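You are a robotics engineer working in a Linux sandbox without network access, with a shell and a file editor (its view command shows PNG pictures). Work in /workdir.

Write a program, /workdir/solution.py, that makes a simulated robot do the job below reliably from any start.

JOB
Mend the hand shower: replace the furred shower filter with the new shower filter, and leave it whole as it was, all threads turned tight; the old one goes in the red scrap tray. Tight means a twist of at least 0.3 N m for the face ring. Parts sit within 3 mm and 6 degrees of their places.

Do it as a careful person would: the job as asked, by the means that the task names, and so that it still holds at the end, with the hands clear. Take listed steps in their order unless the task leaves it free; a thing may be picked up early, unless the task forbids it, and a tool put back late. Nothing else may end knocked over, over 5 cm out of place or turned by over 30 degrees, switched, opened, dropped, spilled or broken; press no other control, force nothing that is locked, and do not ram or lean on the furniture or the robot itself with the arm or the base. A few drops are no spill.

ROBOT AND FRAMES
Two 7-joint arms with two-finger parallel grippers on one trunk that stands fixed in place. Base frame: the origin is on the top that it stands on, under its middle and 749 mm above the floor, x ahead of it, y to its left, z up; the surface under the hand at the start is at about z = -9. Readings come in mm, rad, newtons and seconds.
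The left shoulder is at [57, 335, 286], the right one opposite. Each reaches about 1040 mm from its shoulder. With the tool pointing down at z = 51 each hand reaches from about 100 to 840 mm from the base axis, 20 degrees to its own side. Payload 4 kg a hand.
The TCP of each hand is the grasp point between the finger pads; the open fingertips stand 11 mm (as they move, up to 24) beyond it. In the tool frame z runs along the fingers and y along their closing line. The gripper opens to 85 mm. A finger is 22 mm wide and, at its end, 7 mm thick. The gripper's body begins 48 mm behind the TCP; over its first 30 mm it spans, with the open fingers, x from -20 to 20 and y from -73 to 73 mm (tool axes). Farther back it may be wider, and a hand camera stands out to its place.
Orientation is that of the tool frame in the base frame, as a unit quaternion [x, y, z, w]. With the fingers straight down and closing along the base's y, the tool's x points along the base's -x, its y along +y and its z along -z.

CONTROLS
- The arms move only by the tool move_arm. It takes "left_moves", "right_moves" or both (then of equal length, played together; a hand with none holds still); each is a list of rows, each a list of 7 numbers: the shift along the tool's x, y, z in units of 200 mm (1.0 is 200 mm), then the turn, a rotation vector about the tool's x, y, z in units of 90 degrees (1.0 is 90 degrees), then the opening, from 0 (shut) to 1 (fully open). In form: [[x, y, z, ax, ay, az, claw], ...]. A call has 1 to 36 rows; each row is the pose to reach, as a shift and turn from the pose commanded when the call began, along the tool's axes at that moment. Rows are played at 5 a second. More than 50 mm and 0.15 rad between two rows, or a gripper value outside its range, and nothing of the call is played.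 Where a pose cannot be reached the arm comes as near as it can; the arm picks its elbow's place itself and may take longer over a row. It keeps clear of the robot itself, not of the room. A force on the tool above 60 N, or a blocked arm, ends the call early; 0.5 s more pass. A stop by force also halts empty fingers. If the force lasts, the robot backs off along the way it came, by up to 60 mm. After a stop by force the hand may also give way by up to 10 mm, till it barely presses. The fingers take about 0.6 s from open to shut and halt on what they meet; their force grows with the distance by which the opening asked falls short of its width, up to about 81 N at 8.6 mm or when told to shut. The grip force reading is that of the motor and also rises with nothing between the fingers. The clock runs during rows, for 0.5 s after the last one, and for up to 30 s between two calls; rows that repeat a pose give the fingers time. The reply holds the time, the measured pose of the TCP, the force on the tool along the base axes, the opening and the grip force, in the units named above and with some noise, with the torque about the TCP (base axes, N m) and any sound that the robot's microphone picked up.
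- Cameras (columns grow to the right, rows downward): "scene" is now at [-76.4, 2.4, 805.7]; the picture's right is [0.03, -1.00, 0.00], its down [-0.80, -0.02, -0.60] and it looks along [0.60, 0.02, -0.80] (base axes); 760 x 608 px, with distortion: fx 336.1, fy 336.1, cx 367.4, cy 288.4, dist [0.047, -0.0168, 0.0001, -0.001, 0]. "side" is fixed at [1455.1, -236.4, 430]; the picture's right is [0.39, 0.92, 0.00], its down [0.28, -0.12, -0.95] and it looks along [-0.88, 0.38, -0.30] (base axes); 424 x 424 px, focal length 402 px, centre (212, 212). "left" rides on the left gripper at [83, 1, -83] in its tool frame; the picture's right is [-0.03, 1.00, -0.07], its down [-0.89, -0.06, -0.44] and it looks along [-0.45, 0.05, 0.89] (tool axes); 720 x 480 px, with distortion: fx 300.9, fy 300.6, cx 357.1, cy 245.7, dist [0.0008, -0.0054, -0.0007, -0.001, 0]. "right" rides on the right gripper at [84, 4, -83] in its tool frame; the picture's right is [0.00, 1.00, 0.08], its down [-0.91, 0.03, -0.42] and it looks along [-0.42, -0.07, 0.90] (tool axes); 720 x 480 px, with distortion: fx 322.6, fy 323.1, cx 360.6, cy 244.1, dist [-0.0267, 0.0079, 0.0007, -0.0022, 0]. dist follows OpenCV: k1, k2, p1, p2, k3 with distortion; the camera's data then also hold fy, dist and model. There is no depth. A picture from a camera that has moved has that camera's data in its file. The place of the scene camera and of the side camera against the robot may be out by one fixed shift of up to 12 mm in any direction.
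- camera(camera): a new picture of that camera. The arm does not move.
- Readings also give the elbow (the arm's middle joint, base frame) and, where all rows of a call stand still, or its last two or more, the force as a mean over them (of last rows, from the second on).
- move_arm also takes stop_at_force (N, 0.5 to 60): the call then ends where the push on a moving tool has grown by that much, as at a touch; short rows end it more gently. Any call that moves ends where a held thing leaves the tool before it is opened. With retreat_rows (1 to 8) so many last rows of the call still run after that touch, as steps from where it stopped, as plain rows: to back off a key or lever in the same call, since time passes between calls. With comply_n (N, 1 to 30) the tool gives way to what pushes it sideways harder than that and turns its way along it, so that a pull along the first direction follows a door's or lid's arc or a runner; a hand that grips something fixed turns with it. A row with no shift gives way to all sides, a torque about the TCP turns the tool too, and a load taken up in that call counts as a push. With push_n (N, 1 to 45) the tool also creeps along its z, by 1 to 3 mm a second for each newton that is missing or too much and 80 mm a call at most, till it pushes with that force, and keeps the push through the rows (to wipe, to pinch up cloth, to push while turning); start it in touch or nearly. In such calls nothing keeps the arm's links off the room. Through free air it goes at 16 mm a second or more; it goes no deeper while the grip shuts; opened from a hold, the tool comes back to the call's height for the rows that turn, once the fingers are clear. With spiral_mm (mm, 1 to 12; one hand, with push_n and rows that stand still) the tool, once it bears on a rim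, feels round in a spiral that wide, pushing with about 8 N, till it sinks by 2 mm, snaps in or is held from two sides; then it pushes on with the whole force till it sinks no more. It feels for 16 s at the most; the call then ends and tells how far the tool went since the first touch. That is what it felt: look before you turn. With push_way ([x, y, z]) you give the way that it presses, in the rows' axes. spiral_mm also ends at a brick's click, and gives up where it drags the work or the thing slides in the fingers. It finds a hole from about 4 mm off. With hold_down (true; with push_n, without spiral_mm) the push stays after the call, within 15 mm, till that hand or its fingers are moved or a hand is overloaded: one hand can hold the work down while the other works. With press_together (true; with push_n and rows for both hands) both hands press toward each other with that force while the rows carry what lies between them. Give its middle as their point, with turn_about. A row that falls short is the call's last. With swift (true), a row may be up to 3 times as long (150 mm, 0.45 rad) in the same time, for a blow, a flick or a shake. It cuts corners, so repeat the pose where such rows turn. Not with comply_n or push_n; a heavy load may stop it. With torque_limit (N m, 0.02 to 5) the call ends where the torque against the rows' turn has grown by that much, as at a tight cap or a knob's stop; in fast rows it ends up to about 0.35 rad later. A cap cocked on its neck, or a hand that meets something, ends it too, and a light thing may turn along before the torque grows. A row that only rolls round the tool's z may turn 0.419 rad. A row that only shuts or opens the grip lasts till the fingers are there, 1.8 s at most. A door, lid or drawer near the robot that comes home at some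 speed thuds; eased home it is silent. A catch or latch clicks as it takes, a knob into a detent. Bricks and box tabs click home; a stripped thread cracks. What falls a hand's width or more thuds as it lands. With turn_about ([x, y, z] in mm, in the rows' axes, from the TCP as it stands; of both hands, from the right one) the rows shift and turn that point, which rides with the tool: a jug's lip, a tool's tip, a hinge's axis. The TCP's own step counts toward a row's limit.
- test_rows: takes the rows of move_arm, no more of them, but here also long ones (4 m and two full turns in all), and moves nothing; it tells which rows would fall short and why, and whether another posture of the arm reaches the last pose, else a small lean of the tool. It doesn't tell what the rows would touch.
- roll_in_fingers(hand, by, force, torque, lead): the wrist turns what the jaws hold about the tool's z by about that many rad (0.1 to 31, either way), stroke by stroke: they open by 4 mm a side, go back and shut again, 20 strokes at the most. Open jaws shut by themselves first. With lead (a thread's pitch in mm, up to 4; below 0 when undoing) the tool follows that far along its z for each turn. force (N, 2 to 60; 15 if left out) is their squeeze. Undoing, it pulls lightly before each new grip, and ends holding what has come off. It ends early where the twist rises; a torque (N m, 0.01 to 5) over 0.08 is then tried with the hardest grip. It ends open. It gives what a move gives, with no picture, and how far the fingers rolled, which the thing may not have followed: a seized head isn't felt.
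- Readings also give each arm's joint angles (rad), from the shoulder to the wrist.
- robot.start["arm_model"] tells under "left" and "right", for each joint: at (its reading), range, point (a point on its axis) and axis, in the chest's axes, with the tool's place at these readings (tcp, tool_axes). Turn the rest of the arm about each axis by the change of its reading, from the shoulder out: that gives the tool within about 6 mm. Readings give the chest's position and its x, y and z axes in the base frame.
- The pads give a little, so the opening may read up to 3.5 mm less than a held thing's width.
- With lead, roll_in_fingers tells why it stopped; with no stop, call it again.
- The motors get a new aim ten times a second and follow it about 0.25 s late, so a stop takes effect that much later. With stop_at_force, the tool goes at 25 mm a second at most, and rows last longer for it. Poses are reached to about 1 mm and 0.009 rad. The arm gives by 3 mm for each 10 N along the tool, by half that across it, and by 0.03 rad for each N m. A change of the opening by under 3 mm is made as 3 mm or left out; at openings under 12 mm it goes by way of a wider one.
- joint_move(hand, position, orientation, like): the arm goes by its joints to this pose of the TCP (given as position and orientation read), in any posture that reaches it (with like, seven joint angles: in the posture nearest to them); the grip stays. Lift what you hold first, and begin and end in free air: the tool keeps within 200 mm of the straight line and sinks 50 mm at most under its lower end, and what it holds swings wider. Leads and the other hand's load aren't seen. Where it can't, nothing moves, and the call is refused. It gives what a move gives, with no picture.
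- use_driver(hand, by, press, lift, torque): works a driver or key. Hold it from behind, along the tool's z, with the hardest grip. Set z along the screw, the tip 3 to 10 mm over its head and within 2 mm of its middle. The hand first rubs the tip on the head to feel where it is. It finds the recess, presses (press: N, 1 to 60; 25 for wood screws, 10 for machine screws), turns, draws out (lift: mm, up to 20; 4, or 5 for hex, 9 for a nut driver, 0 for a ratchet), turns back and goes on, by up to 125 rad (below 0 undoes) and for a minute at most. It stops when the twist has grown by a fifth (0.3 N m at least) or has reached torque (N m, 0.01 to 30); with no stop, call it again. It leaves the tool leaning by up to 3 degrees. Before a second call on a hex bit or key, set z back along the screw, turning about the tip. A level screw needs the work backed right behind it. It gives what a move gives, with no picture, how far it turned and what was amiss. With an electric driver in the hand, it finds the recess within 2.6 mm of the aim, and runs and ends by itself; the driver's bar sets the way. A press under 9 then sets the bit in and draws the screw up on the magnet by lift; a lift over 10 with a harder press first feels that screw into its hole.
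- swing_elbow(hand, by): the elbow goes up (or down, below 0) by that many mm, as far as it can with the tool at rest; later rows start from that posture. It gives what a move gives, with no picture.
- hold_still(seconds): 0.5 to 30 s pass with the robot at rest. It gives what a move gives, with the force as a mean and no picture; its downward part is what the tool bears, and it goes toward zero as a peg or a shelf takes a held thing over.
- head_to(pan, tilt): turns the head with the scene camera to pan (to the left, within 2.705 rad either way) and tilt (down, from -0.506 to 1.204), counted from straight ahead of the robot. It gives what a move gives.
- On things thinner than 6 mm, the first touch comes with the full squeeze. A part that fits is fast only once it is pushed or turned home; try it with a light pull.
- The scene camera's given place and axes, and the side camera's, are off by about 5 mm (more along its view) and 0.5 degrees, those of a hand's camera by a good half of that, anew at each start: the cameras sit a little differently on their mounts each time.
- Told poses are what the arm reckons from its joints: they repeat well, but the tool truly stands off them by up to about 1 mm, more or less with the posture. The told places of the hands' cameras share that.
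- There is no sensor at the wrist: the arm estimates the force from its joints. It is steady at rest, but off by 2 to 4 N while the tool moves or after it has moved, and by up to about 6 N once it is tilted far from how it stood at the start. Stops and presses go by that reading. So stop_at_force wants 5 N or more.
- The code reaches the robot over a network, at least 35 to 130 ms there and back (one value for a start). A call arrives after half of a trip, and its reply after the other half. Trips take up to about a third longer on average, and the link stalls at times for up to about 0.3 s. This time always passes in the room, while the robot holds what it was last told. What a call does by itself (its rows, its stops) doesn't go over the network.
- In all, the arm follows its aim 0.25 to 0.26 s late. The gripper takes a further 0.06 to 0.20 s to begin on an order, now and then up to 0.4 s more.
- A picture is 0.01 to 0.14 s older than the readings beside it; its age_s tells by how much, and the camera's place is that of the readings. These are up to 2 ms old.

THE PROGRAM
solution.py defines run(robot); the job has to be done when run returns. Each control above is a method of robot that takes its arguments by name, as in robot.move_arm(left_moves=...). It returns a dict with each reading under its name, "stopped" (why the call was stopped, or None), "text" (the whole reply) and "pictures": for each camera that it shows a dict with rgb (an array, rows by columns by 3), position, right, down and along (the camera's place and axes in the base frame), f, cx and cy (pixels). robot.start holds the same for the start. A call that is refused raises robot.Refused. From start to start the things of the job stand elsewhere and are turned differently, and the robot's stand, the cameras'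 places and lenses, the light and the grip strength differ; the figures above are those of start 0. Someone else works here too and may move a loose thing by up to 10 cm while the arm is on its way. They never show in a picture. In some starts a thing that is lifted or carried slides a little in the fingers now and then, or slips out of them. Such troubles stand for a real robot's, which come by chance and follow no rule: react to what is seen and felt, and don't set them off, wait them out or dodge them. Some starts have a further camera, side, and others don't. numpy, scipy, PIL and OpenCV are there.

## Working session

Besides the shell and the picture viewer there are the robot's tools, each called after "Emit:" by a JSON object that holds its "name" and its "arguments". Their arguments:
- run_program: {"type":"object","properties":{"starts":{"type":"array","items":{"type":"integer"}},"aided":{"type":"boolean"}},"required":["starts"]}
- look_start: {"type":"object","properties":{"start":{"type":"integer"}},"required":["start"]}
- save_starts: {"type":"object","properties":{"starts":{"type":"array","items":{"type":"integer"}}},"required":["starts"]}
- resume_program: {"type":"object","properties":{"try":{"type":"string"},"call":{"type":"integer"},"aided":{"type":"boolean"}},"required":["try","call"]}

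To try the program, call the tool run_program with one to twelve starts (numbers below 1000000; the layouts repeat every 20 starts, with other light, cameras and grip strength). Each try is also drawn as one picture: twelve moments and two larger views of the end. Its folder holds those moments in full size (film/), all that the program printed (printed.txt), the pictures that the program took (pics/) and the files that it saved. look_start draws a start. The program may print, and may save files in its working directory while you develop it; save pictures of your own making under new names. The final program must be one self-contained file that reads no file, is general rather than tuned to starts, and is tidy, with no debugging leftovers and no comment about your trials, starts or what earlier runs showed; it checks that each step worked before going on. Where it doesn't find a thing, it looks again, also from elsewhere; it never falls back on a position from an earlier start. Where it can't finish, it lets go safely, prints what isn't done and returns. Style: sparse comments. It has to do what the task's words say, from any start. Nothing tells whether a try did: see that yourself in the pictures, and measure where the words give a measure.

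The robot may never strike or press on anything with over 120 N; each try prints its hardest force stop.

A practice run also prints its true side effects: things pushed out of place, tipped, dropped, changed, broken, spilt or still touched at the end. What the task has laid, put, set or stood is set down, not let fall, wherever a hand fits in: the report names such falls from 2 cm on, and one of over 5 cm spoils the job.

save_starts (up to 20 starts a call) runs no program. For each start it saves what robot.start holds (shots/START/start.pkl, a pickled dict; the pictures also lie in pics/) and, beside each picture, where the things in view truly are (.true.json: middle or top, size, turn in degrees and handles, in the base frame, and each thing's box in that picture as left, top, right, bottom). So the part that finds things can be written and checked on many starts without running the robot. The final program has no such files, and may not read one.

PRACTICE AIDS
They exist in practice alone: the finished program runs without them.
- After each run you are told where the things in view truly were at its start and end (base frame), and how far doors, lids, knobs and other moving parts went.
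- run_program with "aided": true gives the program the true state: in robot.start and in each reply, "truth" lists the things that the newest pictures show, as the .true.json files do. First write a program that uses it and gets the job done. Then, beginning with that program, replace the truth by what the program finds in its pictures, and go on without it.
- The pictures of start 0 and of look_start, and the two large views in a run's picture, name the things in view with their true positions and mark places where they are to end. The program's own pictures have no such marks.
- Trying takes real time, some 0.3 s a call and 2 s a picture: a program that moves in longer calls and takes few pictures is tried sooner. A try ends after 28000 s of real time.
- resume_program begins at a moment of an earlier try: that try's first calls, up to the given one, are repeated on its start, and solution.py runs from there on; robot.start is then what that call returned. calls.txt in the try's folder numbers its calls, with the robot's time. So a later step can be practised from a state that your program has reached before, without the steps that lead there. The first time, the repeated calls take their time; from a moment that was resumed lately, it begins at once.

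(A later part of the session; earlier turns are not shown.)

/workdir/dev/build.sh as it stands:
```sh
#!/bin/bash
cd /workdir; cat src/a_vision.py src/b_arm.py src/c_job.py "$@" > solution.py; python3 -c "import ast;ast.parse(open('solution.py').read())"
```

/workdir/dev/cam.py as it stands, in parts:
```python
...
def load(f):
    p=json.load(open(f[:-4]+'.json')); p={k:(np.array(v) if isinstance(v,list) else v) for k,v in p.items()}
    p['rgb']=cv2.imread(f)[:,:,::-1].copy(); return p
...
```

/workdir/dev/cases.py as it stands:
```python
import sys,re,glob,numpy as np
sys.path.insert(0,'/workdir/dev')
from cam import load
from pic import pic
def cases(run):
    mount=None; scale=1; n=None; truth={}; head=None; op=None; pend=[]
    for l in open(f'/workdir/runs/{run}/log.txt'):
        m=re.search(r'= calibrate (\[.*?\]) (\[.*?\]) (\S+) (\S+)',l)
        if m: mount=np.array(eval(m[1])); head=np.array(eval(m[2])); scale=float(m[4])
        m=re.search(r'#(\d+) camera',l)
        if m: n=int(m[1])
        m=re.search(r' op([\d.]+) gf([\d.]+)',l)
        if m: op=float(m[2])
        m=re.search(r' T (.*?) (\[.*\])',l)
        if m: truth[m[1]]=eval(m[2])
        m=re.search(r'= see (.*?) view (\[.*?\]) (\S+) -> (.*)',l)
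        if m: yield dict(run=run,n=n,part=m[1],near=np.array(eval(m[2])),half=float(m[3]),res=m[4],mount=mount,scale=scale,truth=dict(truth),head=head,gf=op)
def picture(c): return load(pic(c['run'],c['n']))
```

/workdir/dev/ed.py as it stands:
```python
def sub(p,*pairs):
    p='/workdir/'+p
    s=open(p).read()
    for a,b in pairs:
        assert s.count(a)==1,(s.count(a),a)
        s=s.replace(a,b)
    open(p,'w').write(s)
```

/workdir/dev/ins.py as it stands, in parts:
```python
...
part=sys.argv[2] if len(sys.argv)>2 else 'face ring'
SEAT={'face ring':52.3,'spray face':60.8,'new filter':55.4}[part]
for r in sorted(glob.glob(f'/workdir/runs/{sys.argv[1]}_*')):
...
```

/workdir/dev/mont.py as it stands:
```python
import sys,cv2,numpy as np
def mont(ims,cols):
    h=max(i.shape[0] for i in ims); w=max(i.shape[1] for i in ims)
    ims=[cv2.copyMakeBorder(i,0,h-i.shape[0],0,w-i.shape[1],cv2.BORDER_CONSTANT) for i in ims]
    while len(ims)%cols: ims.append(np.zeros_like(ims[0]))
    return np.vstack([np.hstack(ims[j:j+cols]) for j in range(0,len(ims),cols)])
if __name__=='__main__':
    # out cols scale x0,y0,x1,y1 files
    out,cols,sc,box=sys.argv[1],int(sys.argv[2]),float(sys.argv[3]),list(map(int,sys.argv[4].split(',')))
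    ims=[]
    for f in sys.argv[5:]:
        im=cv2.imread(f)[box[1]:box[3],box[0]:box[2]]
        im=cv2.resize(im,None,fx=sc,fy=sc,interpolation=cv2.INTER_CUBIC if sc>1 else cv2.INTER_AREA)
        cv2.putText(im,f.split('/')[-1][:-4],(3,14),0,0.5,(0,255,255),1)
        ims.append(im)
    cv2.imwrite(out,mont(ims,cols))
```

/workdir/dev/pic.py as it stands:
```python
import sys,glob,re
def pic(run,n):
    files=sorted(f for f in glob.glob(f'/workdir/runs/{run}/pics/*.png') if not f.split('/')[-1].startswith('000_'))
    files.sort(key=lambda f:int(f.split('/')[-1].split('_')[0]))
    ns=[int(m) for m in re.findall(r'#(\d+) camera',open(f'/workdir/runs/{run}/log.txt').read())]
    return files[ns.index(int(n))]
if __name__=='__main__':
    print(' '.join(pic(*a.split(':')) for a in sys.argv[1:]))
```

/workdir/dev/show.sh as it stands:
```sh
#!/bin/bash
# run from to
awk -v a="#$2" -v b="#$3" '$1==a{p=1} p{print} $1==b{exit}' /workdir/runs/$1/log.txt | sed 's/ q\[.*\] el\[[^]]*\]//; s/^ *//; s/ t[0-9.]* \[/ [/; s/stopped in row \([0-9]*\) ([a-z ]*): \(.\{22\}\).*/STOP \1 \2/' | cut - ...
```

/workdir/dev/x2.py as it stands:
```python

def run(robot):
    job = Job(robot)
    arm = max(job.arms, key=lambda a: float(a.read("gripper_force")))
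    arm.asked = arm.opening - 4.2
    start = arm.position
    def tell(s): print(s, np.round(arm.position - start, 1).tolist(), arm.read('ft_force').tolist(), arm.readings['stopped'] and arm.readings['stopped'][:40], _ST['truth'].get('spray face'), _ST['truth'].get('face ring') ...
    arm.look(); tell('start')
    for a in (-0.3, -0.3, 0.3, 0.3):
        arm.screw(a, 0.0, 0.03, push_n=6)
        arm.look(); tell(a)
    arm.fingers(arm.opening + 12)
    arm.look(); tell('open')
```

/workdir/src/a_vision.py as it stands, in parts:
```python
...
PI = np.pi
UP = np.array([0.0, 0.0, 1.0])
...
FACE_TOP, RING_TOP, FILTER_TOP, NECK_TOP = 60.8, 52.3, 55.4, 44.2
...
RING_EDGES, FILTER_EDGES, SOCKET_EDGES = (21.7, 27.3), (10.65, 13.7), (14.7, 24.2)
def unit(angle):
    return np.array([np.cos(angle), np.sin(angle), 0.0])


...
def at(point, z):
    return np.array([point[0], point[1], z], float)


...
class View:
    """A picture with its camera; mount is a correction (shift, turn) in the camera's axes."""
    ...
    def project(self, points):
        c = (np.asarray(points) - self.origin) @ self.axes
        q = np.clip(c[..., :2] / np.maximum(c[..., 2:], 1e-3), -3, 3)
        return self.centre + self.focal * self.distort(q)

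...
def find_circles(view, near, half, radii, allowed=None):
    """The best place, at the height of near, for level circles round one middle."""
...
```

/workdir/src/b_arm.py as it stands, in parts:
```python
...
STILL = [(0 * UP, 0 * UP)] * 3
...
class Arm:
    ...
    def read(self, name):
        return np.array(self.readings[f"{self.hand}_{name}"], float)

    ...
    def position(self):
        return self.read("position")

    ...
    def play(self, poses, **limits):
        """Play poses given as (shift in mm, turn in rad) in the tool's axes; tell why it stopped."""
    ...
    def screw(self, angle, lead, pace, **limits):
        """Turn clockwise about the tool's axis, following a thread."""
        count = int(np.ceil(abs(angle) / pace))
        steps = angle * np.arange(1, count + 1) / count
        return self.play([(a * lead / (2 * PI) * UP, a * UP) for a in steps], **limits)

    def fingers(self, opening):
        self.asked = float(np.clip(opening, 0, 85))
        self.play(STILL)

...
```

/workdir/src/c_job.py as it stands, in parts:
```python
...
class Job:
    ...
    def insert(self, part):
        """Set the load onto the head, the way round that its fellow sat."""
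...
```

```bash
cd /workdir && dev/show.sh 019_start40 2 11 | grep -v "T red\|T bin\|T sham\|T fur\|T shower"
```

```text
#2 move l [515.2 6.7 65.3] [23.8 0.4 0.1] F[-1.2 1.2 4.9] Tz0.02 op52.8 gf33.0
T face ring [516, 8, 48, -167, 1]
#3 camera left [439.9, -20.9, 153.5]
T spray face [517, 8, 49, 8, 0]
T hand shower body [586, 17, 25, 8, 0]
#4 move l [516.6 7.6 60.9] [39.3 -0.1 -0.0] F[-0.6 3.6 4.9] Tz-0.99 op53.5 gf39.3
T face ring [516, 8, 44, -165, 0]
#5 camera left [450.6, -39.4, 148.0]
T new shower filter [517, 7, 42, 101, 0]
T spray face [516, 8, 49, 7, 0]
T hand shower body [587, 17, 25, 7, 0]
#6 move l [516.6 7.5 60.8] [24.1 -0.1 -0.1] F[-0.6 1.3 7.3] Tz-0.09 op53.5 gf39.1
T face ring [516, 8, 44, -180, 0]
#7 camera left [440.5, -20.6, 148.1]
#8 move l [516.6 7.3 60.7] [7.0 -0.1 -0.1] F[-0.3 3.4 7.5] Tz0.07 op53.5 gf39.0
T face ring [516, 8, 44, 163, 0]
#9 camera left [435.8, 3.0, 148.1]
#10 move l [516.7 7.4 60.7] [6.9 0.0 -0.1] F[0.9 1.5 1.2] Tz0.05 op66.1 gf0.0
#11 camera left [435.9, 3.1, 148.1]
```

Emit:
{"name": "resume_program", "arguments": {"try": "018_start46", "call": 262, "aided": true}}

```text
start 46: the program ran to its end; ended at 372 s after 11 calls; force stops 0; side effects: the hand isn't clear of wj shower face; picture: runs/020_start46/film.png
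truly, at the start (base frame, mm): new shower filter middle [304.0, -11.0, 15.0], turned 150.0 degrees; spray face middle [460.0, -50.0, 59.0], turned -7.0 degrees; face ring middle [460.0, -50.0, 50.0], turned -7.0 degrees; red scrap tray top [752.0, 15.0, 9.0], turned 74.0 degrees; china tooth beaker middle [491.0, 283.0, 42.0], turned 124.0 degrees; bin liner roll middle [229.0, 302.0, 82.0], turned 171.0 degrees; hand shower body middle [536.0, -59.0, 33.0], turned -7.0 degrees; shower repair board middle [494.0, -14.0, 19.0], turned -7.0 degrees; hand shower leaflet middle [801.0, 234.0, 129.0], turned -6.0 degrees
truly, at the end (base frame, mm): new shower filter middle [459.0, -51.0, 51.0], turned 172.0 degrees; spray face middle [459.0, -51.0, 59.0], turned -7.0 degrees; face ring middle [459.0, -51.0, 55.0], turned 141.0 degrees; furred shower filter middle [755.0, 13.0, 20.0], turned 6.0 degrees; red scrap tray top [753.0, 14.0, 9.0], turned 74.0 degrees; hand shower body middle [535.0, -59.0, 33.0], turned -6.0 degrees; shower repair board middle [494.0, -14.0, 19.0], turned -7.0 degrees; red scrap tray middle [753.0, 14.0, 16.0], turned 74.0 degrees; china tooth beaker middle [491.0, 283.0, 42.0], turned 124.0 degrees; bin liner roll middle [229.0, 302.0, 82.0], turned 171.0 degrees; hand shower leaflet middle [801.0, 234.0, 129.0], turned -6.0 degrees
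start [0.0, 0.0, 0.0] [-1.2, 0.2, 1.4] stopped in row 7 (left hand): the force  [458. -52.  59.  -7.   0.] [458. -52.  59. 162.   0.]
-0.3 [1.0, 0.6, -4.0] [-0.1, 3.5, 6.3] None [459. -52.  59.  -6.   0.] [459. -51.  55. 174.   0.]
-0.3 [1.2, 0.9, -5.3] [-1.3, 4.3, 4.8] None [459. -52.  59.  -6.   0.] [459. -51.  55. 174.   0.]
0.3 [1.2, 0.6, -5.4] [0.5, 3.1, 6.2] None [459. -52.  59.  -7.   0.] [459. -51.  55. 158.   0.]
0.3 [1.0, 0.3, -5.4] [-0.3, 3.3, 5.9] None [459. -52.  59.  -7.   0.] [459. -51.  55. 141.   0.]
open [0.9, 0.5, -5.4] [-0.4, 0.0, 0.6] None [459. -51.  59.  -7.   0.] [459. -51.  55. 141.   0.]
```

```bash
cd /workdir && sed -i 's/for a in (-0.3, -0.3, 0.3, 0.3):/for a in (0.3, 0.3, 0.3):/' dev/x2.py && dev/build.sh dev/x2.py dev/log.py
```

```text
(no output)
```

Emit:
{"name": "resume_program", "arguments": {"try": "018_start40", "call": 260, "aided": true}}

```text
start 40: the program ran to its end; ended at 367 s after 9 calls; force stops 0; side effects: the hand isn't clear of wj shower ring; picture: runs/021_start40/film.png
truly, at the start (base frame, mm): new shower filter middle [373.0, 60.0, 9.0], turned 153.0 degrees; spray face middle [515.0, 8.0, 49.0], turned 7.0 degrees; face ring middle [515.0, 8.0, 41.0], turned 7.0 degrees; red scrap tray top [736.0, 142.0, 3.0], turned -30.0 degrees; hand shower body middle [586.0, 17.0, 25.0], turned 7.0 degrees; bin liner roll middle [448.0, 354.0, 76.0], turned 131.0 degrees; shower repair board middle [538.0, 48.0, 12.0], turned 7.0 degrees; shampoo dispenser bottle middle [234.0, -332.0, 56.0], turned -19.0 degrees
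truly, at the end (base frame, mm): spray face middle [515.0, 9.0, 49.0], turned -28.0 degrees; face ring middle [516.0, 8.0, 44.0], turned 124.0 degrees; furred shower filter middle [732.0, 143.0, 13.0], turned 22.0 degrees; red scrap tray top [736.0, 142.0, 3.0], turned -30.0 degrees; hand shower body middle [587.0, 17.0, 25.0], turned 7.0 degrees; shower repair board middle [538.0, 48.0, 12.0], turned 7.0 degrees; red scrap tray middle [736.0, 142.0, 10.0], turned -30.0 degrees; bin liner roll middle [448.0, 354.0, 76.0], turned 131.0 degrees; shampoo dispenser bottle middle [234.0, -332.0, 56.0], turned -19.0 degrees
start [0.0, 0.0, 0.0] [0.3, -0.9, 0.0] stopped in row 7 (left hand): the force  [517.   7.  49.   7.   0.] [518.   7.  49. 176.   0.]
0.3 [-0.3, -1.4, -0.4] [0.3, -0.7, 6.8] None [517.   6.  49.   0.   0.] [517.   6.  49. 158.   0.]
0.3 [-0.4, -0.8, -0.2] [-0.4, 0.5, 5.3] None [517.   7.  49. -13.   0.] [517.   6.  49. 141.   0.]
0.3 [-0.5, -0.8, -0.1] [-0.5, -1.6, 4.7] None [517.   7.  49. -30.   0.] [517.   6.  49. 124.   0.]
open [-0.6, -0.7, -0.1] [0.5, -0.9, 0.5] None [515.   9.  49. -28.   0.] [516.   8.  44. 124.   0.]
```

Emit:
{"name": "resume_program", "arguments": {"try": "018_start46", "call": 262, "aided": true}}

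```text
start 46: the program ran to its end; ended at 369 s after 9 calls; force stops 0; side effects: the hand isn't clear of wj shower face; picture: runs/022_start46/film.png
truly, at the start (base frame, mm): new shower filter middle [304.0, -11.0, 15.0], turned 150.0 degrees; spray face middle [460.0, -50.0, 59.0], turned -7.0 degrees; face ring middle [460.0, -50.0, 50.0], turned -7.0 degrees; red scrap tray top [752.0, 15.0, 9.0], turned 74.0 degrees; china tooth beaker middle [491.0, 283.0, 42.0], turned 124.0 degrees; bin liner roll middle [229.0, 302.0, 82.0], turned 171.0 degrees; hand shower body middle [536.0, -59.0, 33.0], turned -7.0 degrees; shower repair board middle [494.0, -14.0, 19.0], turned -7.0 degrees; hand shower leaflet middle [801.0, 234.0, 129.0], turned -6.0 degrees
truly, at the end (base frame, mm): spray face middle [460.0, -51.0, 59.0], turned -6.0 degrees; face ring middle [459.0, -51.0, 55.0], turned 111.0 degrees; furred shower filter middle [755.0, 13.0, 20.0], turned 6.0 degrees; red scrap tray top [753.0, 14.0, 9.0], turned 74.0 degrees; hand shower body middle [535.0, -59.0, 33.0], turned -6.0 degrees; shower repair board middle [494.0, -14.0, 19.0], turned -7.0 degrees; red scrap tray middle [753.0, 14.0, 16.0], turned 74.0 degrees; china tooth beaker middle [491.0, 283.0, 42.0], turned 124.0 degrees; bin liner roll middle [229.0, 302.0, 82.0], turned 171.0 degrees; hand shower leaflet middle [801.0, 234.0, 129.0], turned -6.0 degrees
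start [0.0, 0.0, 0.0] [-1.2, 0.2, 1.4] stopped in row 7 (left hand): the force  [458. -52.  59.  -7.   0.] [458. -52.  59. 162.   0.]
0.3 [0.7, 0.1, -3.8] [-1.5, 2.2, 6.2] None [460. -51.  59.  -6.   0.] [459. -51.  55. 145.   0.]
0.3 [0.6, -0.2, -3.9] [-2.6, 3.5, 5.9] None [460. -51.  59.  -6.   0.] [459. -51.  55. 128.   0.]
0.3 [0.4, -0.7, -4.1] [-0.7, 3.2, 6.5] None [460. -51.  59.  -6.   0.] [459. -51.  55. 111.   0.]
open [0.4, -0.7, -4.1] [0.1, 0.1, 0.1] None [460. -51.  59.  -6.   0.] [459. -51.  55. 111.   0.]
```

Emit:
{"name": "resume_program", "arguments": {"try": "016_start2", "call": 253, "aided": true}}

```text
start 2: the program ran to its end; ended at 374 s after 9 calls; force stops 0; side effects: the hand isn't clear of wj shower ring; picture: runs/023_start2/film.png
truly, at the start (base frame, mm): new shower filter middle [382.0, 33.0, 11.0], turned 72.0 degrees; spray face middle [485.0, -27.0, 52.0], turned 0.0 degrees; face ring middle [485.0, -27.0, 44.0], turned 0.0 degrees; red scrap tray top [713.0, 63.0, 4.0], turned 122.0 degrees; tonic bottle middle [441.0, 284.0, 68.0], turned 127.0 degrees; hand shower body middle [558.0, -27.0, 28.0], turned 0.0 degrees; shower repair board middle [513.0, 11.0, 15.0], turned 0.0 degrees; red scrap tray middle [713.0, 63.0, 11.0], turned 122.0 degrees
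truly, at the end (base frame, mm): new shower filter middle [486.0, -27.0, 46.0], turned 93.0 degrees; spray face middle [486.0, -27.0, 52.0], turned -4.0 degrees; face ring middle [486.0, -28.0, 47.0], turned 116.0 degrees; furred shower filter middle [713.0, 71.0, 15.0], turned 15.0 degrees; red scrap tray top [713.0, 62.0, 4.0], turned 122.0 degrees; hand shower body middle [558.0, -28.0, 28.0], turned 0.0 degrees; shower repair board middle [513.0, 10.0, 15.0], turned 0.0 degrees; red scrap tray middle [713.0, 62.0, 11.0], turned 122.0 degrees; tonic bottle middle [441.0, 284.0, 68.0], turned 127.0 degrees
start [0.0, 0.0, 0.0] [-3.2, -3.1, -1.1] stopped in row 14 (left hand): the force [485. -28.  52.   1.   0.] [486. -28.  55. 168.   0.]
0.3 [0.6, 0.5, -7.6] [-3.6, 1.2, 7.2] None [486. -27.  52.  -4.   1.] [486. -28.  47. 151.   0.]
0.3 [0.5, 0.6, -7.7] [-1.8, 1.0, 8.0] None [486. -27.  52.  -4.   1.] [486. -28.  47. 134.   0.]
0.3 [0.7, 0.9, -7.8] [0.2, 1.3, 3.5] None [486. -27.  52.  -4.   1.] [486. -28.  47. 117.   0.]
open [-0.2, 0.6, -9.9] [-0.3, 0.3, 0.6] None [486. -27.  52.  -4.   1.] [486. -28.  47. 116.   0.]
```

Emit:
{"name": "resume_program", "arguments": {"try": "018_start47", "call": 271, "aided": true}}

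```text
start 47: the program ran to its end; ended at 403 s after 9 calls; force stops 0; side effects: the hand isn't clear of wj shower ring; picture: runs/024_start47/film.png
truly, at the start (base frame, mm): new shower filter middle [311.0, 46.0, 9.0], turned -134.0 degrees; spray face middle [471.0, -60.0, 49.0], turned -4.0 degrees; face ring middle [471.0, -60.0, 41.0], turned -4.0 degrees; red scrap tray top [712.0, 0.0, 2.0], turned 38.0 degrees; tonic bottle middle [532.0, 287.0, 66.0], turned 30.0 degrees; hand shower body middle [543.0, -66.0, 25.0], turned -4.0 degrees; shower repair board middle [502.0, -26.0, 12.0], turned -4.0 degrees; red scrap tray middle [712.0, 0.0, 9.0], turned 38.0 degrees
truly, at the end (base frame, mm): new shower filter middle [469.0, -61.0, 42.0], turned 177.0 degrees; spray face middle [469.0, -60.0, 49.0], turned -4.0 degrees; face ring middle [469.0, -61.0, 45.0], turned 111.0 degrees; furred shower filter middle [714.0, 0.0, 13.0], turned 10.0 degrees; red scrap tray top [712.0, -1.0, 2.0], turned 38.0 degrees; hand shower body middle [541.0, -66.0, 25.0], turned -4.0 degrees; shower repair board middle [502.0, -26.0, 12.0], turned -4.0 degrees; red scrap tray middle [712.0, -1.0, 9.0], turned 38.0 degrees; tonic bottle middle [532.0, 287.0, 66.0], turned 30.0 degrees
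start [0.0, 0.0, 0.0] [0.0, 0.6, 2.5] stopped in row 8 (left hand): the force  [469. -61.  49.  -4.   0.] [469. -62.  49. 163.   0.]
0.3 [0.2, 0.7, -4.0] [0.6, 2.0, 6.6] None [469. -60.  49.  -4.   0.] [469. -61.  45. 146.   0.]
0.3 [0.2, 0.7, -4.1] [-0.2, 1.7, 6.0] None [469. -60.  49.  -4.   0.] [469. -61.  45. 129.   0.]
0.3 [0.2, 0.6, -4.2] [-1.1, 2.2, 4.7] None [469. -60.  49.  -4.   0.] [469. -61.  45. 111.   0.]
open [0.2, 0.6, -4.1] [-0.9, 1.0, 1.2] None [469. -60.  49.  -4.   0.] [469. -61.  45. 111.   0.]
```

```bash
cd /workdir && cat > /tmp/t2.py <<'E'
import sys; sys.path.insert(0,'dev')
from cases import *
from mont import mont
exec(open('src/a_vision.py').read())
ims=[]
for r in sorted(glob.glob('runs/01[78]_*')):
    L=open(r+'/log.txt').read(); c=next(cases(r[5:])); s=c['scale']; board=c['head'][2]-60.8*s
    out=[]
    for name,z in (('new filter',FILTER_TOP),('spray face',FACE_TOP)):
        seg=L[L.index('> fit spray face' if name=='new filter' else '> fit face ring'):]
        m=re.search(r'> find_head '+name+r'.*?#(\d+) camera.*?= head (\[.*?\])',seg,re.S); top=np.array(eval(m[2]))
        v=View(load(pic(r[5:],m[1])),c['mount'])
        for zz,rad in (((44.2,[24.2]),(36,[27.3])) if name=='new filter' else ((36,[27.3]),)):
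            a=find_circles(v,at(top,board+zz*s),4,np.array(rad)*s); out.append(f'{(a.top-top)[:2].round(1)} {a.score:.2f}')
        if len(ims)<8:
            x,y=v.project(top-10*UP).astype(int); im=v.rgb[y-110:y+110,x-110:x+110,::-1].copy(); im=cv2.resize(im,None,fx=1.6,fy=1.6)
            for t in np.arange(0,6.28,.3):
                p=(v.project(a.top+27.3*s*unit(t))-[x-110,y-110]+.5)*1.6; cv2.circle(im,tuple(p.astype(int).tolist()),1,(0,0,255),-1)
            ims.append(im)
    print(r[-7:],*out,sep=' | ')
cv2.imwrite('v/a.png',mont(ims,4))
E
python3 /tmp/t2.py
```

```text
start17 | [-2.1 -0.2] 0.78 | [ 1.9 -1.5] 0.86 | [-0.4 -0.4] 0.59
start20 | [-0.1  0.3] 0.78 | [3.  0.8] 0.82 | [-1.8  0.1] 0.58
start21 | [1.4 1.6] 0.79 | [-1.5 -3. ] 0.82 | [0.4 0.4] 0.60
start22 | [-0.3  0.5] 0.80 | [2.4 0.7] 0.87 | [-1.5  0.7] 0.58
start23 | [-1.  -0.7] 0.76 | [ 2.6 -0.1] 0.75 | [-1.3 -0.4] 0.61
start24 | [-2.5  0.5] 0.79 | [1.3 0.3] 0.82 | [1.7 0.1] 0.56
start25 | [-2.8 -0.3] 0.77 | [3.3 0.3] 0.82 | [-1.2  0.5] 0.63
start27 | [-2.3  0.2] 0.79 | [ 3.4 -0.3] 0.81 | [-0.2  0. ] 0.56
start40 | [-3.3  0.4] 0.82 | [1.3 0.2] 0.83 | [ 1.  -0.2] 0.59
start41 | [0.2 0. ] 0.78 | [-1.4 -2.3] 0.77 | [1.  0.5] 0.57
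start42 | [-0.8  0.4] 0.73 | [2.8 0.2] 0.77 | [3.1 1.1] 0.54
start43 | [0.3 0.5] 0.77 | [3. 1.] 0.81 | [-1.1  0.3] 0.60
start44 | [-3.2  0.3] 0.74 | [ 3.  -0.3] 0.85 | [-1.3  0. ] 0.59
start45 | [-0.8  0.4] 0.78 | [2.7 0.6] 0.80 | [-1.4  0.7] 0.54
start46 | [0.4 0.4] 0.80 | [3.5 0.1] 0.81 | [0.1 0.6] 0.59
start47 | [0.1 0.3] 0.73 | [3.8 0.2] 0.81 | [0.1 0.8] 0.58
start48 | [0.4 0.4] 0.82 | [-1.6 -3. ] 0.85 | [0.1 0.3] 0.58
start49 | [ 0.1 -0.2] 0.78 | [ 3.  -0.8] 0.85 | [-0.8 -0.5] 0.61
start50 | [-3.  -0.2] 0.73 | [2.7 1.2] 0.78 | [-1.6  0.4] 0.57
start51 | [-0.2  0.6] 0.74 | [2.3 1.1] 0.82 | [-1.6  0.3] 0.57
```

View /workdir/v/a.png

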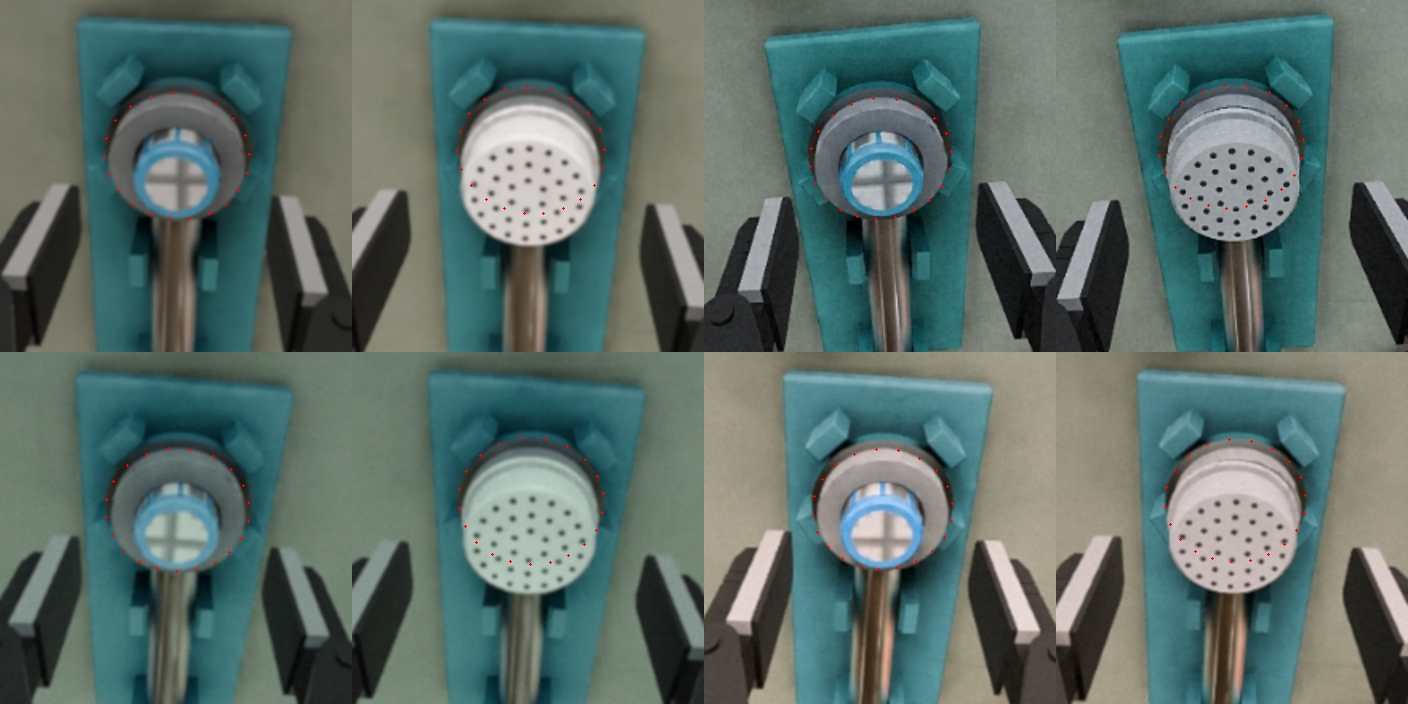

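```bash
cd /workdir && cat > /tmp/e.py <<'E'
import sys; sys.path.insert(0,'/workdir/dev')
from ed import sub
sub('src/b_arm.py',
('''    def fingers(self, opening):
''','''    def wiggle(self, radius):
        """Twist to and fro under a light push, while going once round a small circle."""
        phases = np.arange(1, 31) * PI / 15
        self.play([(radius * unit(a), 0.1 * (1 - np.cos(5 * a)) * UP) for a in phases] + STILL, push_n=6)

    def fingers(self, opening):
'''))
sub('dev/x2.py',('''    for a in (0.3, 0.3, 0.3):
        arm.screw(a, 0.0, 0.03, push_n=6)
''','''    for a in (0.7, 1.5, 2.3):
        if arm.position[2] < start[2] - 3: break
        arm.wiggle(a)
'''))
E
python3 /tmp/e.py && dev/build.sh dev/x2.py dev/log.py
```

```text
(no output)
```

Emit:
{"name": "resume_program", "arguments": {"try": "018_start40", "call": 260, "aided": true}}

```text
start 40: the program ran to its end; ended at 366 s after 5 calls; force stops 0; side effects: the hand isn't clear of wj shower ring; picture: runs/025_start40/film.png
truly, at the start (base frame, mm): new shower filter middle [373.0, 60.0, 9.0], turned 153.0 degrees; spray face middle [515.0, 8.0, 49.0], turned 7.0 degrees; face ring middle [515.0, 8.0, 41.0], turned 7.0 degrees; red scrap tray top [736.0, 142.0, 3.0], turned -30.0 degrees; hand shower body middle [586.0, 17.0, 25.0], turned 7.0 degrees; bin liner roll middle [448.0, 354.0, 76.0], turned 131.0 degrees; shower repair board middle [538.0, 48.0, 12.0], turned 7.0 degrees; shampoo dispenser bottle middle [234.0, -332.0, 56.0], turned -19.0 degrees
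truly, at the end (base frame, mm): spray face middle [517.0, 8.0, 49.0], turned 4.0 degrees; face ring middle [516.0, 8.0, 44.0], turned 169.0 degrees; furred shower filter middle [732.0, 143.0, 13.0], turned 22.0 degrees; red scrap tray top [736.0, 142.0, 3.0], turned -30.0 degrees; hand shower body middle [587.0, 17.0, 25.0], turned 7.0 degrees; shower repair board middle [539.0, 48.0, 12.0], turned 7.0 degrees; red scrap tray middle [736.0, 142.0, 10.0], turned -30.0 degrees; bin liner roll middle [448.0, 354.0, 76.0], turned 131.0 degrees; shampoo dispenser bottle middle [234.0, -332.0, 56.0], turned -19.0 degrees
start [0.0, 0.0, 0.0] [0.3, -0.9, 0.0] stopped in row 7 (left hand): the force  [517.   7.  49.   7.   0.] [518.   7.  49. 176.   0.]
0.7 [0.5, 0.8, -5.2] [-0.6, 1.5, 5.7] None [517.   8.  49.   4.   0.] [516.   8.  44. 169.   0.]
open [0.7, 0.9, -5.2] [-0.7, -0.5, 0.7] None [517.   8.  49.   4.   0.] [516.   8.  44. 169.   0.]
```

Emit:
{"name": "resume_program", "arguments": {"try": "017_start24", "call": 280, "aided": true}}

```text
start 24: the program ran to its end; ended at 400 s after 5 calls; force stops 0; side effects: the hand isn't clear of wj shower ring; picture: runs/026_start24/film.png
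truly, at the start (base frame, mm): new shower filter middle [467.0, 46.0, 13.0], turned 131.0 degrees; spray face middle [548.0, -49.0, 54.0], turned -2.0 degrees; face ring middle [548.0, -49.0, 46.0], turned -2.0 degrees; red scrap tray top [778.0, 24.0, 6.0], turned 90.0 degrees; shower repair board middle [578.0, -13.0, 17.0], turned -2.0 degrees; hand shower body middle [620.0, -52.0, 30.0], turned -2.0 degrees
truly, at the end (base frame, mm): new shower filter middle [550.0, -50.0, 46.0], turned 179.0 degrees; spray face middle [550.0, -50.0, 54.0], turned -2.0 degrees; face ring middle [549.0, -50.0, 49.0], turned 163.0 degrees; furred shower filter middle [782.0, 21.0, 17.0], turned 7.0 degrees; red scrap tray top [778.0, 24.0, 6.0], turned 90.0 degrees; hand shower body middle [621.0, -53.0, 30.0], turned -2.0 degrees; shower repair board middle [578.0, -13.0, 17.0], turned -2.0 degrees; red scrap tray middle [778.0, 24.0, 13.0], turned 90.0 degrees; wrapped toilet roll middle [843.0, -360.0, 45.0], turned -155.0 degrees
start [0.0, 0.0, 0.0] [-0.1, 1.3, -0.9] stopped in row 7 (left hand): the force  [549. -51.  54.  -2.   0.] [549. -50.  53. 165.   0.]
0.7 [0.6, 0.4, -4.5] [0.6, 3.8, 5.4] None [550. -50.  54.  -2.   0.] [549. -50.  49. 163.   0.]
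open [0.5, 0.5, -4.5] [0.5, 1.5, -0.3] None [550. -50.  54.  -2.   0.] [549. -50.  49. 163.   0.]
```

Emit:
{"name": "resume_program", "arguments": {"try": "014_start14", "call": 266, "aided": true}}

```text
start 14: the program ran to its end; ended at 389 s after 5 calls; force stops 0; side effects: the hand isn't clear of wj shower face; picture: runs/027_start14/film.png
truly, at the start (base frame, mm): new shower filter middle [461.0, -57.0, 12.0], turned 145.0 degrees; spray face middle [502.0, -156.0, 55.0], turned -11.0 degrees; face ring middle [502.0, -156.0, 46.0], turned -11.0 degrees; red scrap tray top [789.0, -126.0, 5.0], turned 75.0 degrees; shampoo dispenser bottle middle [574.0, 160.0, 58.0], turned -21.0 degrees; wrapped toilet roll middle [459.0, -428.0, 43.0], turned -27.0 degrees; hand shower body middle [576.0, -170.0, 29.0], turned -11.0 degrees; shower repair board middle [538.0, -123.0, 16.0], turned -11.0 degrees
truly, at the end (base frame, mm): new shower filter middle [499.0, -155.0, 47.0], turned 170.0 degrees; spray face middle [500.0, -155.0, 55.0], turned -11.0 degrees; face ring middle [500.0, -156.0, 49.0], turned 154.0 degrees; furred shower filter middle [809.0, -124.0, 15.0], turned 1.0 degrees; red scrap tray top [789.0, -126.0, 5.0], turned 75.0 degrees; hand shower body middle [574.0, -169.0, 29.0], turned -11.0 degrees; shower repair board middle [538.0, -123.0, 16.0], turned -11.0 degrees; wrapped toilet roll middle [459.0, -428.0, 43.0], turned -27.0 degrees; red scrap tray middle [789.0, -126.0, 11.0], turned 75.0 degrees; shampoo dispenser bottle middle [574.0, 160.0, 58.0], turned -21.0 degrees; china tooth beaker middle [630.0, -474.0, 38.0], turned 120.0 degrees
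start [0.0, 0.0, 0.0] [-3.1, -1.0, 1.9] stopped in row 15 (right hand): the forc [ 500. -153.   55.  -11.    0.] [ 500. -153.   54.  157.    1.]
0.7 [-0.5, -2.7, -4.4] [-5.0, -2.1, 6.3] None [ 500. -155.   55.  -11.    1.] [ 500. -156.   50.  154.    1.]
open [-0.7, -2.3, -4.5] [-2.9, 1.6, 2.5] None [ 500. -155.   55.  -11.    0.] [ 500. -156.   49.  154.    0.]
```

```bash
cd /workdir && for r in 018_start44 017_start17; do awk '/> insert face ring/{p=1} p{print} /> screw_on/{exit}' runs/$r/log.txt | sed 's/ q\[.*\] el\[[^]]*\]//; s/^ *//; s/stopped in row \([0-9]*\) ([a-z ]*): \(.\{22\}\).*/STOP \1 \2/' | cut -c1-150 | awk '/= see face ring/{p=1} p{print} /> sits_well/{exit}'; done;  grep -B12 -A12 -m1 "! take" runs/018_start49/log.txt | sed 's/ q\[.*\] el\[[^]]*\]//; s/^ *//' | cut -c1-150
```

```text
= see face ring view [546.4, -49.9, 86.8] 6 -> S([545.9, -50.3, 86.8] yaw 0.0 tilt 0.0 sc 0.82)
#262 move l t360.6 [546.3 -49.4 90.7] [-3.3 -0.2 0.0] F[-0.8 -0.7 -0.3] Tz-0.03 op53.2 gf36.7
T face ring [547, -49, 75, 166, 0]
#263 move l t363.2 [546.4 -49.6 73.4] [-3.3 -0.2 0.0] F[-1.0 -0.7 0.7] Tz-0.04 op53.2 gf36.4
T face ring [547, -50, 62, 165, 0]
#264 move l t365.9 [546.5 -48.8 60.6] [-3.3 0.0 0.0] F[-0.1 0.3 1.3] Tz-0.2 op53.2 gf36.8
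T new shower filter [548, -48, 47, 86, 0]
T face ring [547, -49, 49, 165, 0]
> let_go
#265 move l t367.5 [546.5 -48.6 59.4] [-3.3 0.0 0.0] F[0.0 0.0 0.3] Tz-0.18 op65.6 gf0.1
#266 move l t368.9 [546.2 -49.1 84.6] [-3.3 0.0 0.0] F[0.1 -0.6 -0.2] Tz-0.07 op65.6 gf0.1
> sits_well face ring
= see face ring view [520.2, -83.9, 92.8] 6 -> S([521.3, -84.3, 92.8] yaw 0.0 tilt 0.0 sc 0.64)
#244 move r t329.3 [520.3 -81.3 96.0] [-12.4 0.0 0.0] F[-0.6 -3.0 0.6] Tz-0.02 op54.7 gf28.5
T face ring [520, -81, 85, 156, 0]
#245 move r t330.2 [519.7 -81.8 96.1] [-12.4 0.0 0.0] F[0.4 -1.7 -0.2] Tz-0.07 op54.7 gf28.2
#246 move r t331.1 [519.8 -83.1 94.7] [-12.4 0.1 -0.0] F[0.4 -1.6 0.1] Tz-0.03 op54.7 gf27.6
T face ring [520, -83, 83, 156, 0]
#247 move r t332.1 [519.5 -81.9 95.7] [-12.4 0.0 0.0] F[0.8 -2.2 -0.8] Tz-0.07 op54.7 gf28.1
#248 move r t333.0 [519.5 -81.9 95.5] [-12.4 0.0 0.0] F[0.7 -2.3 -0.7] Tz-0.06 op54.7 gf28.2
#249 move r t335.6 [521.0 -82.3 77.8] [-12.4 0.1 -0.0] F[-0.3 -1.6 1.0] Tz-0.03 op54.7 gf28.4
T face ring [521, -82, 66, 156, 0]
#250 move r t336.5 [520.1 -82.5 78.0] [-12.4 0.0 0.0] F[0.8 -1.4 0.8] Tz-0.03 op54.7 gf28.0
#251 move r t339.4 [519.7 -82.8 66.6] [-12.4 -0.0 -0.1] F[1.0 -1.5 1.4] Tz-0.03 op54.7 gf28.3 STOP 11 the force on the tool 
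T face ring [520, -83, 55, 156, 0]
T hand shower body [592, -99, 34, -13, 0]
> let_go
#252 move r t340.7 [519.7 -82.8 66.5] [-12.4 -0.0 -0.1] F[0.9 -1.2 0.5] Tz-0.05 op67.2 gf0.0
#253 move r t342.0 [520.2 -82.8 91.3] [-12.4 -0.0 -0.1] F[-0.1 -1.5 -1.6] Tz-0.01 op67.2 gf0.0
> sits_well face ring
#241 move r t341.8 [507.1 -65.3 103.2] [-7.8 -0.1 0.0] F[-0.4 -1.1 0.1] Tz0.0 op68.8 gf0.1
#242 move r t343.2 [399.2 -54.8 101.7] [-7.8 -0.1 0.0] F[0.6 -0.7 0.8] Tz0.04 op68.8 gf0.2
#243 camera right [318.1, -41.0, 187.0]
= see face ring view [399.0, -53.3, 20.3] 25 -> S([399.3, -52.9, 20.3] yaw 0.0 tilt 0.0 sc 0.82)
< look_over S([399.3, -52.9, 20.3] yaw 0.0 tilt 0.0 sc 0.82)
< locate S([399.3, -52.9, 20.3] yaw 0.0 tilt 0.0 sc 0.82)
> take face ring S([399.3, -52.9, 20.3] yaw 0.0 tilt 0.0 sc 0.82)
> grip_yaw face ring S([399.3, -52.9, 20.3] yaw 0.0 tilt 0.0 sc 0.82)
< grip_yaw -0.14
#244 move r t344.3 [399.3 -52.4 102.1] [-7.8 -0.1 0.0] F[0.7 -1.4 -0.1] Tz0.05 op68.8 gf0.0
#245 move r t348.1 [399.1 -51.7 36.9] [-7.6 -0.1 0.4] F[0.4 -1.6 2.8] Tz0.1 op69.1 gf0.3 stopped in row 16 (right hand): the force on the tool changed
T face ring [407, -32, 14, 162, 3]
! take Mishap the fingers do not get down beside the face ring
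! fit Mishap the fingers do not get down beside the face ring
> stand_back
#246 move r t349.3 [398.5 -51.9 102.3] [-7.6 -0.2 0.4] F[0.4 -0.2 -0.4] Tz0.07 op68.8 gf0.0
T face ring [408, -33, 13, 162, 0]
> release_handle
> fit face ring
> locate face ring
> look_over face ring [399.3, -52.9, 20.3]
#247 move r t350.3 [399.4 -52.8 101.6] [-7.7 0.2 -0.1] F[1.0 -2.0 1.0] Tz0.01 op68.8 gf0.2
#248 camera right [318.5, -39.3, 187.4]
= see face ring view [399.3, -52.9, 20.3] 25 -> S([407.5, -32.8, 20.3] yaw 0.0 tilt 0.0 sc 0.84)
< look_over S([407.5, -32.8, 20.3] yaw 0.0 tilt 0.0 sc 0.84)
```

```bash
cd /workdir; cat dev/slides.py; python3 dev/slides.py 017 | cut -c1-170; python3 dev/slides.py 018 | cut -c1-170
```

```text
import re,glob,sys,numpy as np
NM={'face ring':'face ring','spray face':'spray face','furred filter':'furred shower filter','new filter':'new shower filter'}
for r in sorted(sum((glob.glob('/workdir/runs/'+a+'_*') for a in sys.argv[1:]),[])):
    part=None; pos=None; out=[]; T={}; gfs=[]
    for l in open(r+'/log.txt'):
        m=re.search(r'> (?:take|pick) (\w+ \w+)',l)
        if m: part=NM[m[1]]; ref=None; hand=None
        if '> let_go' in l: part=None
        m=re.search(r'#(\d+) move (\w) t(\S+) \[(.*?)\] \[(.*?)\].* op([\d.]+) gf([\d.]+)',l)
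        if m:
            n=m[1]; pos=np.array(list(map(float,m[4].split()))); gf=float(m[7]); op=float(m[6]); lean=max(abs(float(x)) for x in m[5].split()[1:])
            if 'left the tool' in l: out.append(f'SLIP#{n}')
        m=re.search(r' T (.*?) (\[.*\])',l)
        if m and part==m[1] and gf>5 and op>24 and lean<4:
            v=np.array(eval(m[2])); d=v[:3]-pos
            if ref is None: ref=d; gfs.append(int(gf))
            if np.abs(d-ref).max()>1.6 or v[4]>5: out.append(f'{part[:6]}#{n}{np.round(d-ref,0).tolist()}t{v[4]}'); ref=d
    print(r.split('/')[-1],gfs,*out)
017_start17 [28, 28, 31, 31, 28, 28] face r#96[-0.0, -0.0, 5.0]t1 new sh#179[-0.0, 0.0, -2.0]t0 face r#241[-1.0, 0.0, 5.0]t0
017_start20 [29, 23, 41, 35, 29, 35]
017_start21 [26, 29, 36, 30, 31, 33]
017_start22 [32, 24, 40, 33, 31, 40] spray #124[-0.0, -0.0, 2.0]t0 spray #217[0.0, 0.0, 2.0]t0
017_start23 [24, 31, 39, 38, 23, 32]
017_start24 [29, 29, 29, 29, 29, 30]
017_start25 [31, 22, 31, 30, 31, 31]
017_start27 [28, 30, 29, 29, 29, 29]
018_start40 [30, 33, 41, 33, 33, 39]
018_start41 [32, 24, 48, 37, 31, 32]
018_start42 [26, 35, 36, 38, 31, 36] furred#160[2.0, 0.0, -0.0]t3
018_start43 [29, 29, 36, 35, 35, 30]
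018_start44 [28, 37, 36, 37, 37, 36] furred#153[0.0, -1.0, -2.0]t0 face r#263[-1.0, 0.0, 5.0]t0
018_start45 [32, 31, 33, 33, 32, 42]
018_start46 [25, 37, 33, 37, 29, 33]
018_start47 [25, 35, 35, 27, 35, 25]
018_start48 [24, 29, 35, 35, 35, 30]
018_start49 [39, 23, 38, 38, 31, 31]
018_start50 [27, 34, 44, 34, 32, 35]
018_start51 [24, 33, 33, 32, 32, 32]
```

```bash
cd /workdir && cat > /tmp/t3.py <<'E'
import sys,time; sys.path.insert(0,'dev')
from cases import *
exec(open('src/a_vision.py').read())
for r in sorted(glob.glob('runs/01[4678]_*')):
    L=open(r+'/log.txt').read(); out=[]
    ns=[int(n) for n in re.findall(r'> insert (?:face ring|new filter)\n(?:(?! camera|! ).)*?#(\d+) camera',L,re.S)]
    for c in cases(r[5:]):
        if c['n'] in ns:
            v=View(picture(c),c['mount']); ring=c['part']=='face ring'; rad=np.array(RING_EDGES if ring else FILTER_EDGES)*c['scale']
            t=time.time()
            ss=[find_circles(v,c['near']+dz*UP,0.9,rad) for dz in range(-10,11)]; s=max(ss,key=lambda s:s.score)
            T=c['truth']['face ring' if ring else 'new shower filter']
            out.append(f"{c['part'][0]} {(s.top-c['near']).round(1).tolist()} {s.score:.2f} T{T[2]+(16.3 if ring else 21.1)/2*c['scale']-c['near'][2]:.0f}")
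    print(r[5:],*out,sep=' | ')
print(time.time()-t)
E
python3 /tmp/t3.py | sed 's/, /,/g'
```

```text
014_start0 | n [0.9,0.0,-1.0] 0.81 T-0 | f [-0.8,-0.4,1.0] 0.79 T0
014_start11 | n [0.3,0.4,0.0] 0.75 T-0 | f [0.0,-0.3,0.0] 0.70 T-0
014_start12 | n [0.8,0.4,-1.0] 0.81 T1 | f [-0.5,-0.2,1.0] 0.77 T1 | f [-1.1,-0.2,-3.0] 0.69 T-4 | f [-1.0,0.1,1.0] 0.77 T0
014_start13 | n [0.5,-0.6,-1.0] 0.80 T1 | f [-0.8,0.3,1.0] 0.72 T1
014_start14 | n [1.0,-0.1,-2.0] 0.81 T-0 | f [-0.4,-0.1,0.0] 0.71 T-0
014_start6 | n [0.6,-0.3,-1.0] 0.84 T0 | f [-0.6,0.7,1.0] 0.72 T1 | f [-0.1,0.2,0.0] 0.72 T-0
014_start8 | n [-0.7,-0.0,-1.0] 0.78 T0 | f [0.5,0.1,0.0] 0.75 T-0
014_start9 | n [0.8,-0.2,0.0] 0.83 T-0 | f [-0.7,-0.6,1.0] 0.82 T0
016_start15 | n [1.0,0.2,-1.0] 0.83 T0 | f [-0.3,0.2,0.0] 0.82 T-0
016_start16 | n [0.6,0.5,-1.0] 0.79 T1 | f [-0.8,-0.4,1.0] 0.82 T1
016_start17
016_start18 | n [0.7,-0.0,-1.0] 0.84 T0 | f [-0.3,-0.2,0.0] 0.76 T1
016_start19 | n [1.0,0.2,-2.0] 0.80 T0 | f [0.2,0.1,0.0] 0.81 T0
016_start2 | n [0.1,0.2,1.0] 0.73 T0 | f [-0.2,0.3,0.0] 0.81 T0
016_start3 | n [0.2,0.4,0.0] 0.79 T1 | f [-0.4,-0.1,0.0] 0.73 T2
016_start6 | n [0.6,-0.0,-1.0] 0.83 T-0 | f [-0.4,-0.4,1.0] 0.74 T1
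017_start17 | n [0.2,-0.1,-2.0] 0.81 T-1 | f [-0.6,0.3,5.0] 0.81 T5
017_start20 | n [-0.1,0.8,0.0] 0.80 T0 | f [-1.2,-0.0,1.0] 0.73 T1
017_start21 | n [-0.3,-0.4,0.0] 0.78 T0 | f [0.6,0.8,1.0] 0.74 T0
017_start22 | n [0.2,0.0,0.0] 0.82 T1 | f [-0.3,-0.4,0.0] 0.79 T-0
017_start23 | n [0.9,-0.1,0.0] 0.79 T-1 | f [-0.9,-0.3,1.0] 0.73 T0
017_start24 | n [0.5,0.3,0.0] 0.70 T-0 | f [-0.0,0.2,0.0] 0.82 T-0
017_start25 | n [0.9,0.0,-2.0] 0.81 T-1 | f [-0.6,-0.0,1.0] 0.72 T0
017_start27 | n [-0.4,0.2,0.0] 0.73 T-0 | f [-0.7,0.1,0.0] 0.79 T-0
018_start40 | n [0.6,-0.3,-1.0] 0.80 T-1 | f [-0.1,0.1,0.0] 0.66 T-1
018_start41 | n [-0.2,-0.7,-1.0] 0.80 T0 | f [0.4,0.2,0.0] 0.73 T1
018_start42 | n [0.1,0.2,0.0] 0.76 T0 | f [-0.3,0.2,0.0] 0.79 T0
018_start43 | n [0.8,0.3,-2.0] 0.85 T0 | f [-1.0,-0.4,1.0] 0.81 T0
018_start44 | n [0.8,0.1,-1.0] 0.81 T0 | f [-0.5,-0.3,0.0] 0.82 T0
018_start45 | n [0.8,0.3,0.0] 0.79 T0 | f [-0.1,0.3,0.0] 0.82 T-0
018_start46 | n [0.4,0.0,-1.0] 0.82 T0 | f [-0.6,-0.1,0.0] 0.84 T1
018_start47 | n [0.9,0.3,-1.0] 0.81 T1 | f [-0.3,0.0,0.0] 0.75 T1
018_start48 | n [-0.6,-0.5,-1.0] 0.79 T0 | f [0.5,1.0,1.0] 0.74 T0
018_start49 | n [0.7,-0.6,-1.0] 0.81 T0 | f [-0.1,0.1,0.0] 0.83 T1
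018_start50 | n [0.2,0.6,0.0] 0.81 T0 | f [-0.8,0.0,1.0] 0.82 T-0
018_start51 | n [0.6,0.1,0.0] 0.80 T0 | f [-1.0,-0.4,1.0] 0.76 T0
0.4445686340332031
```

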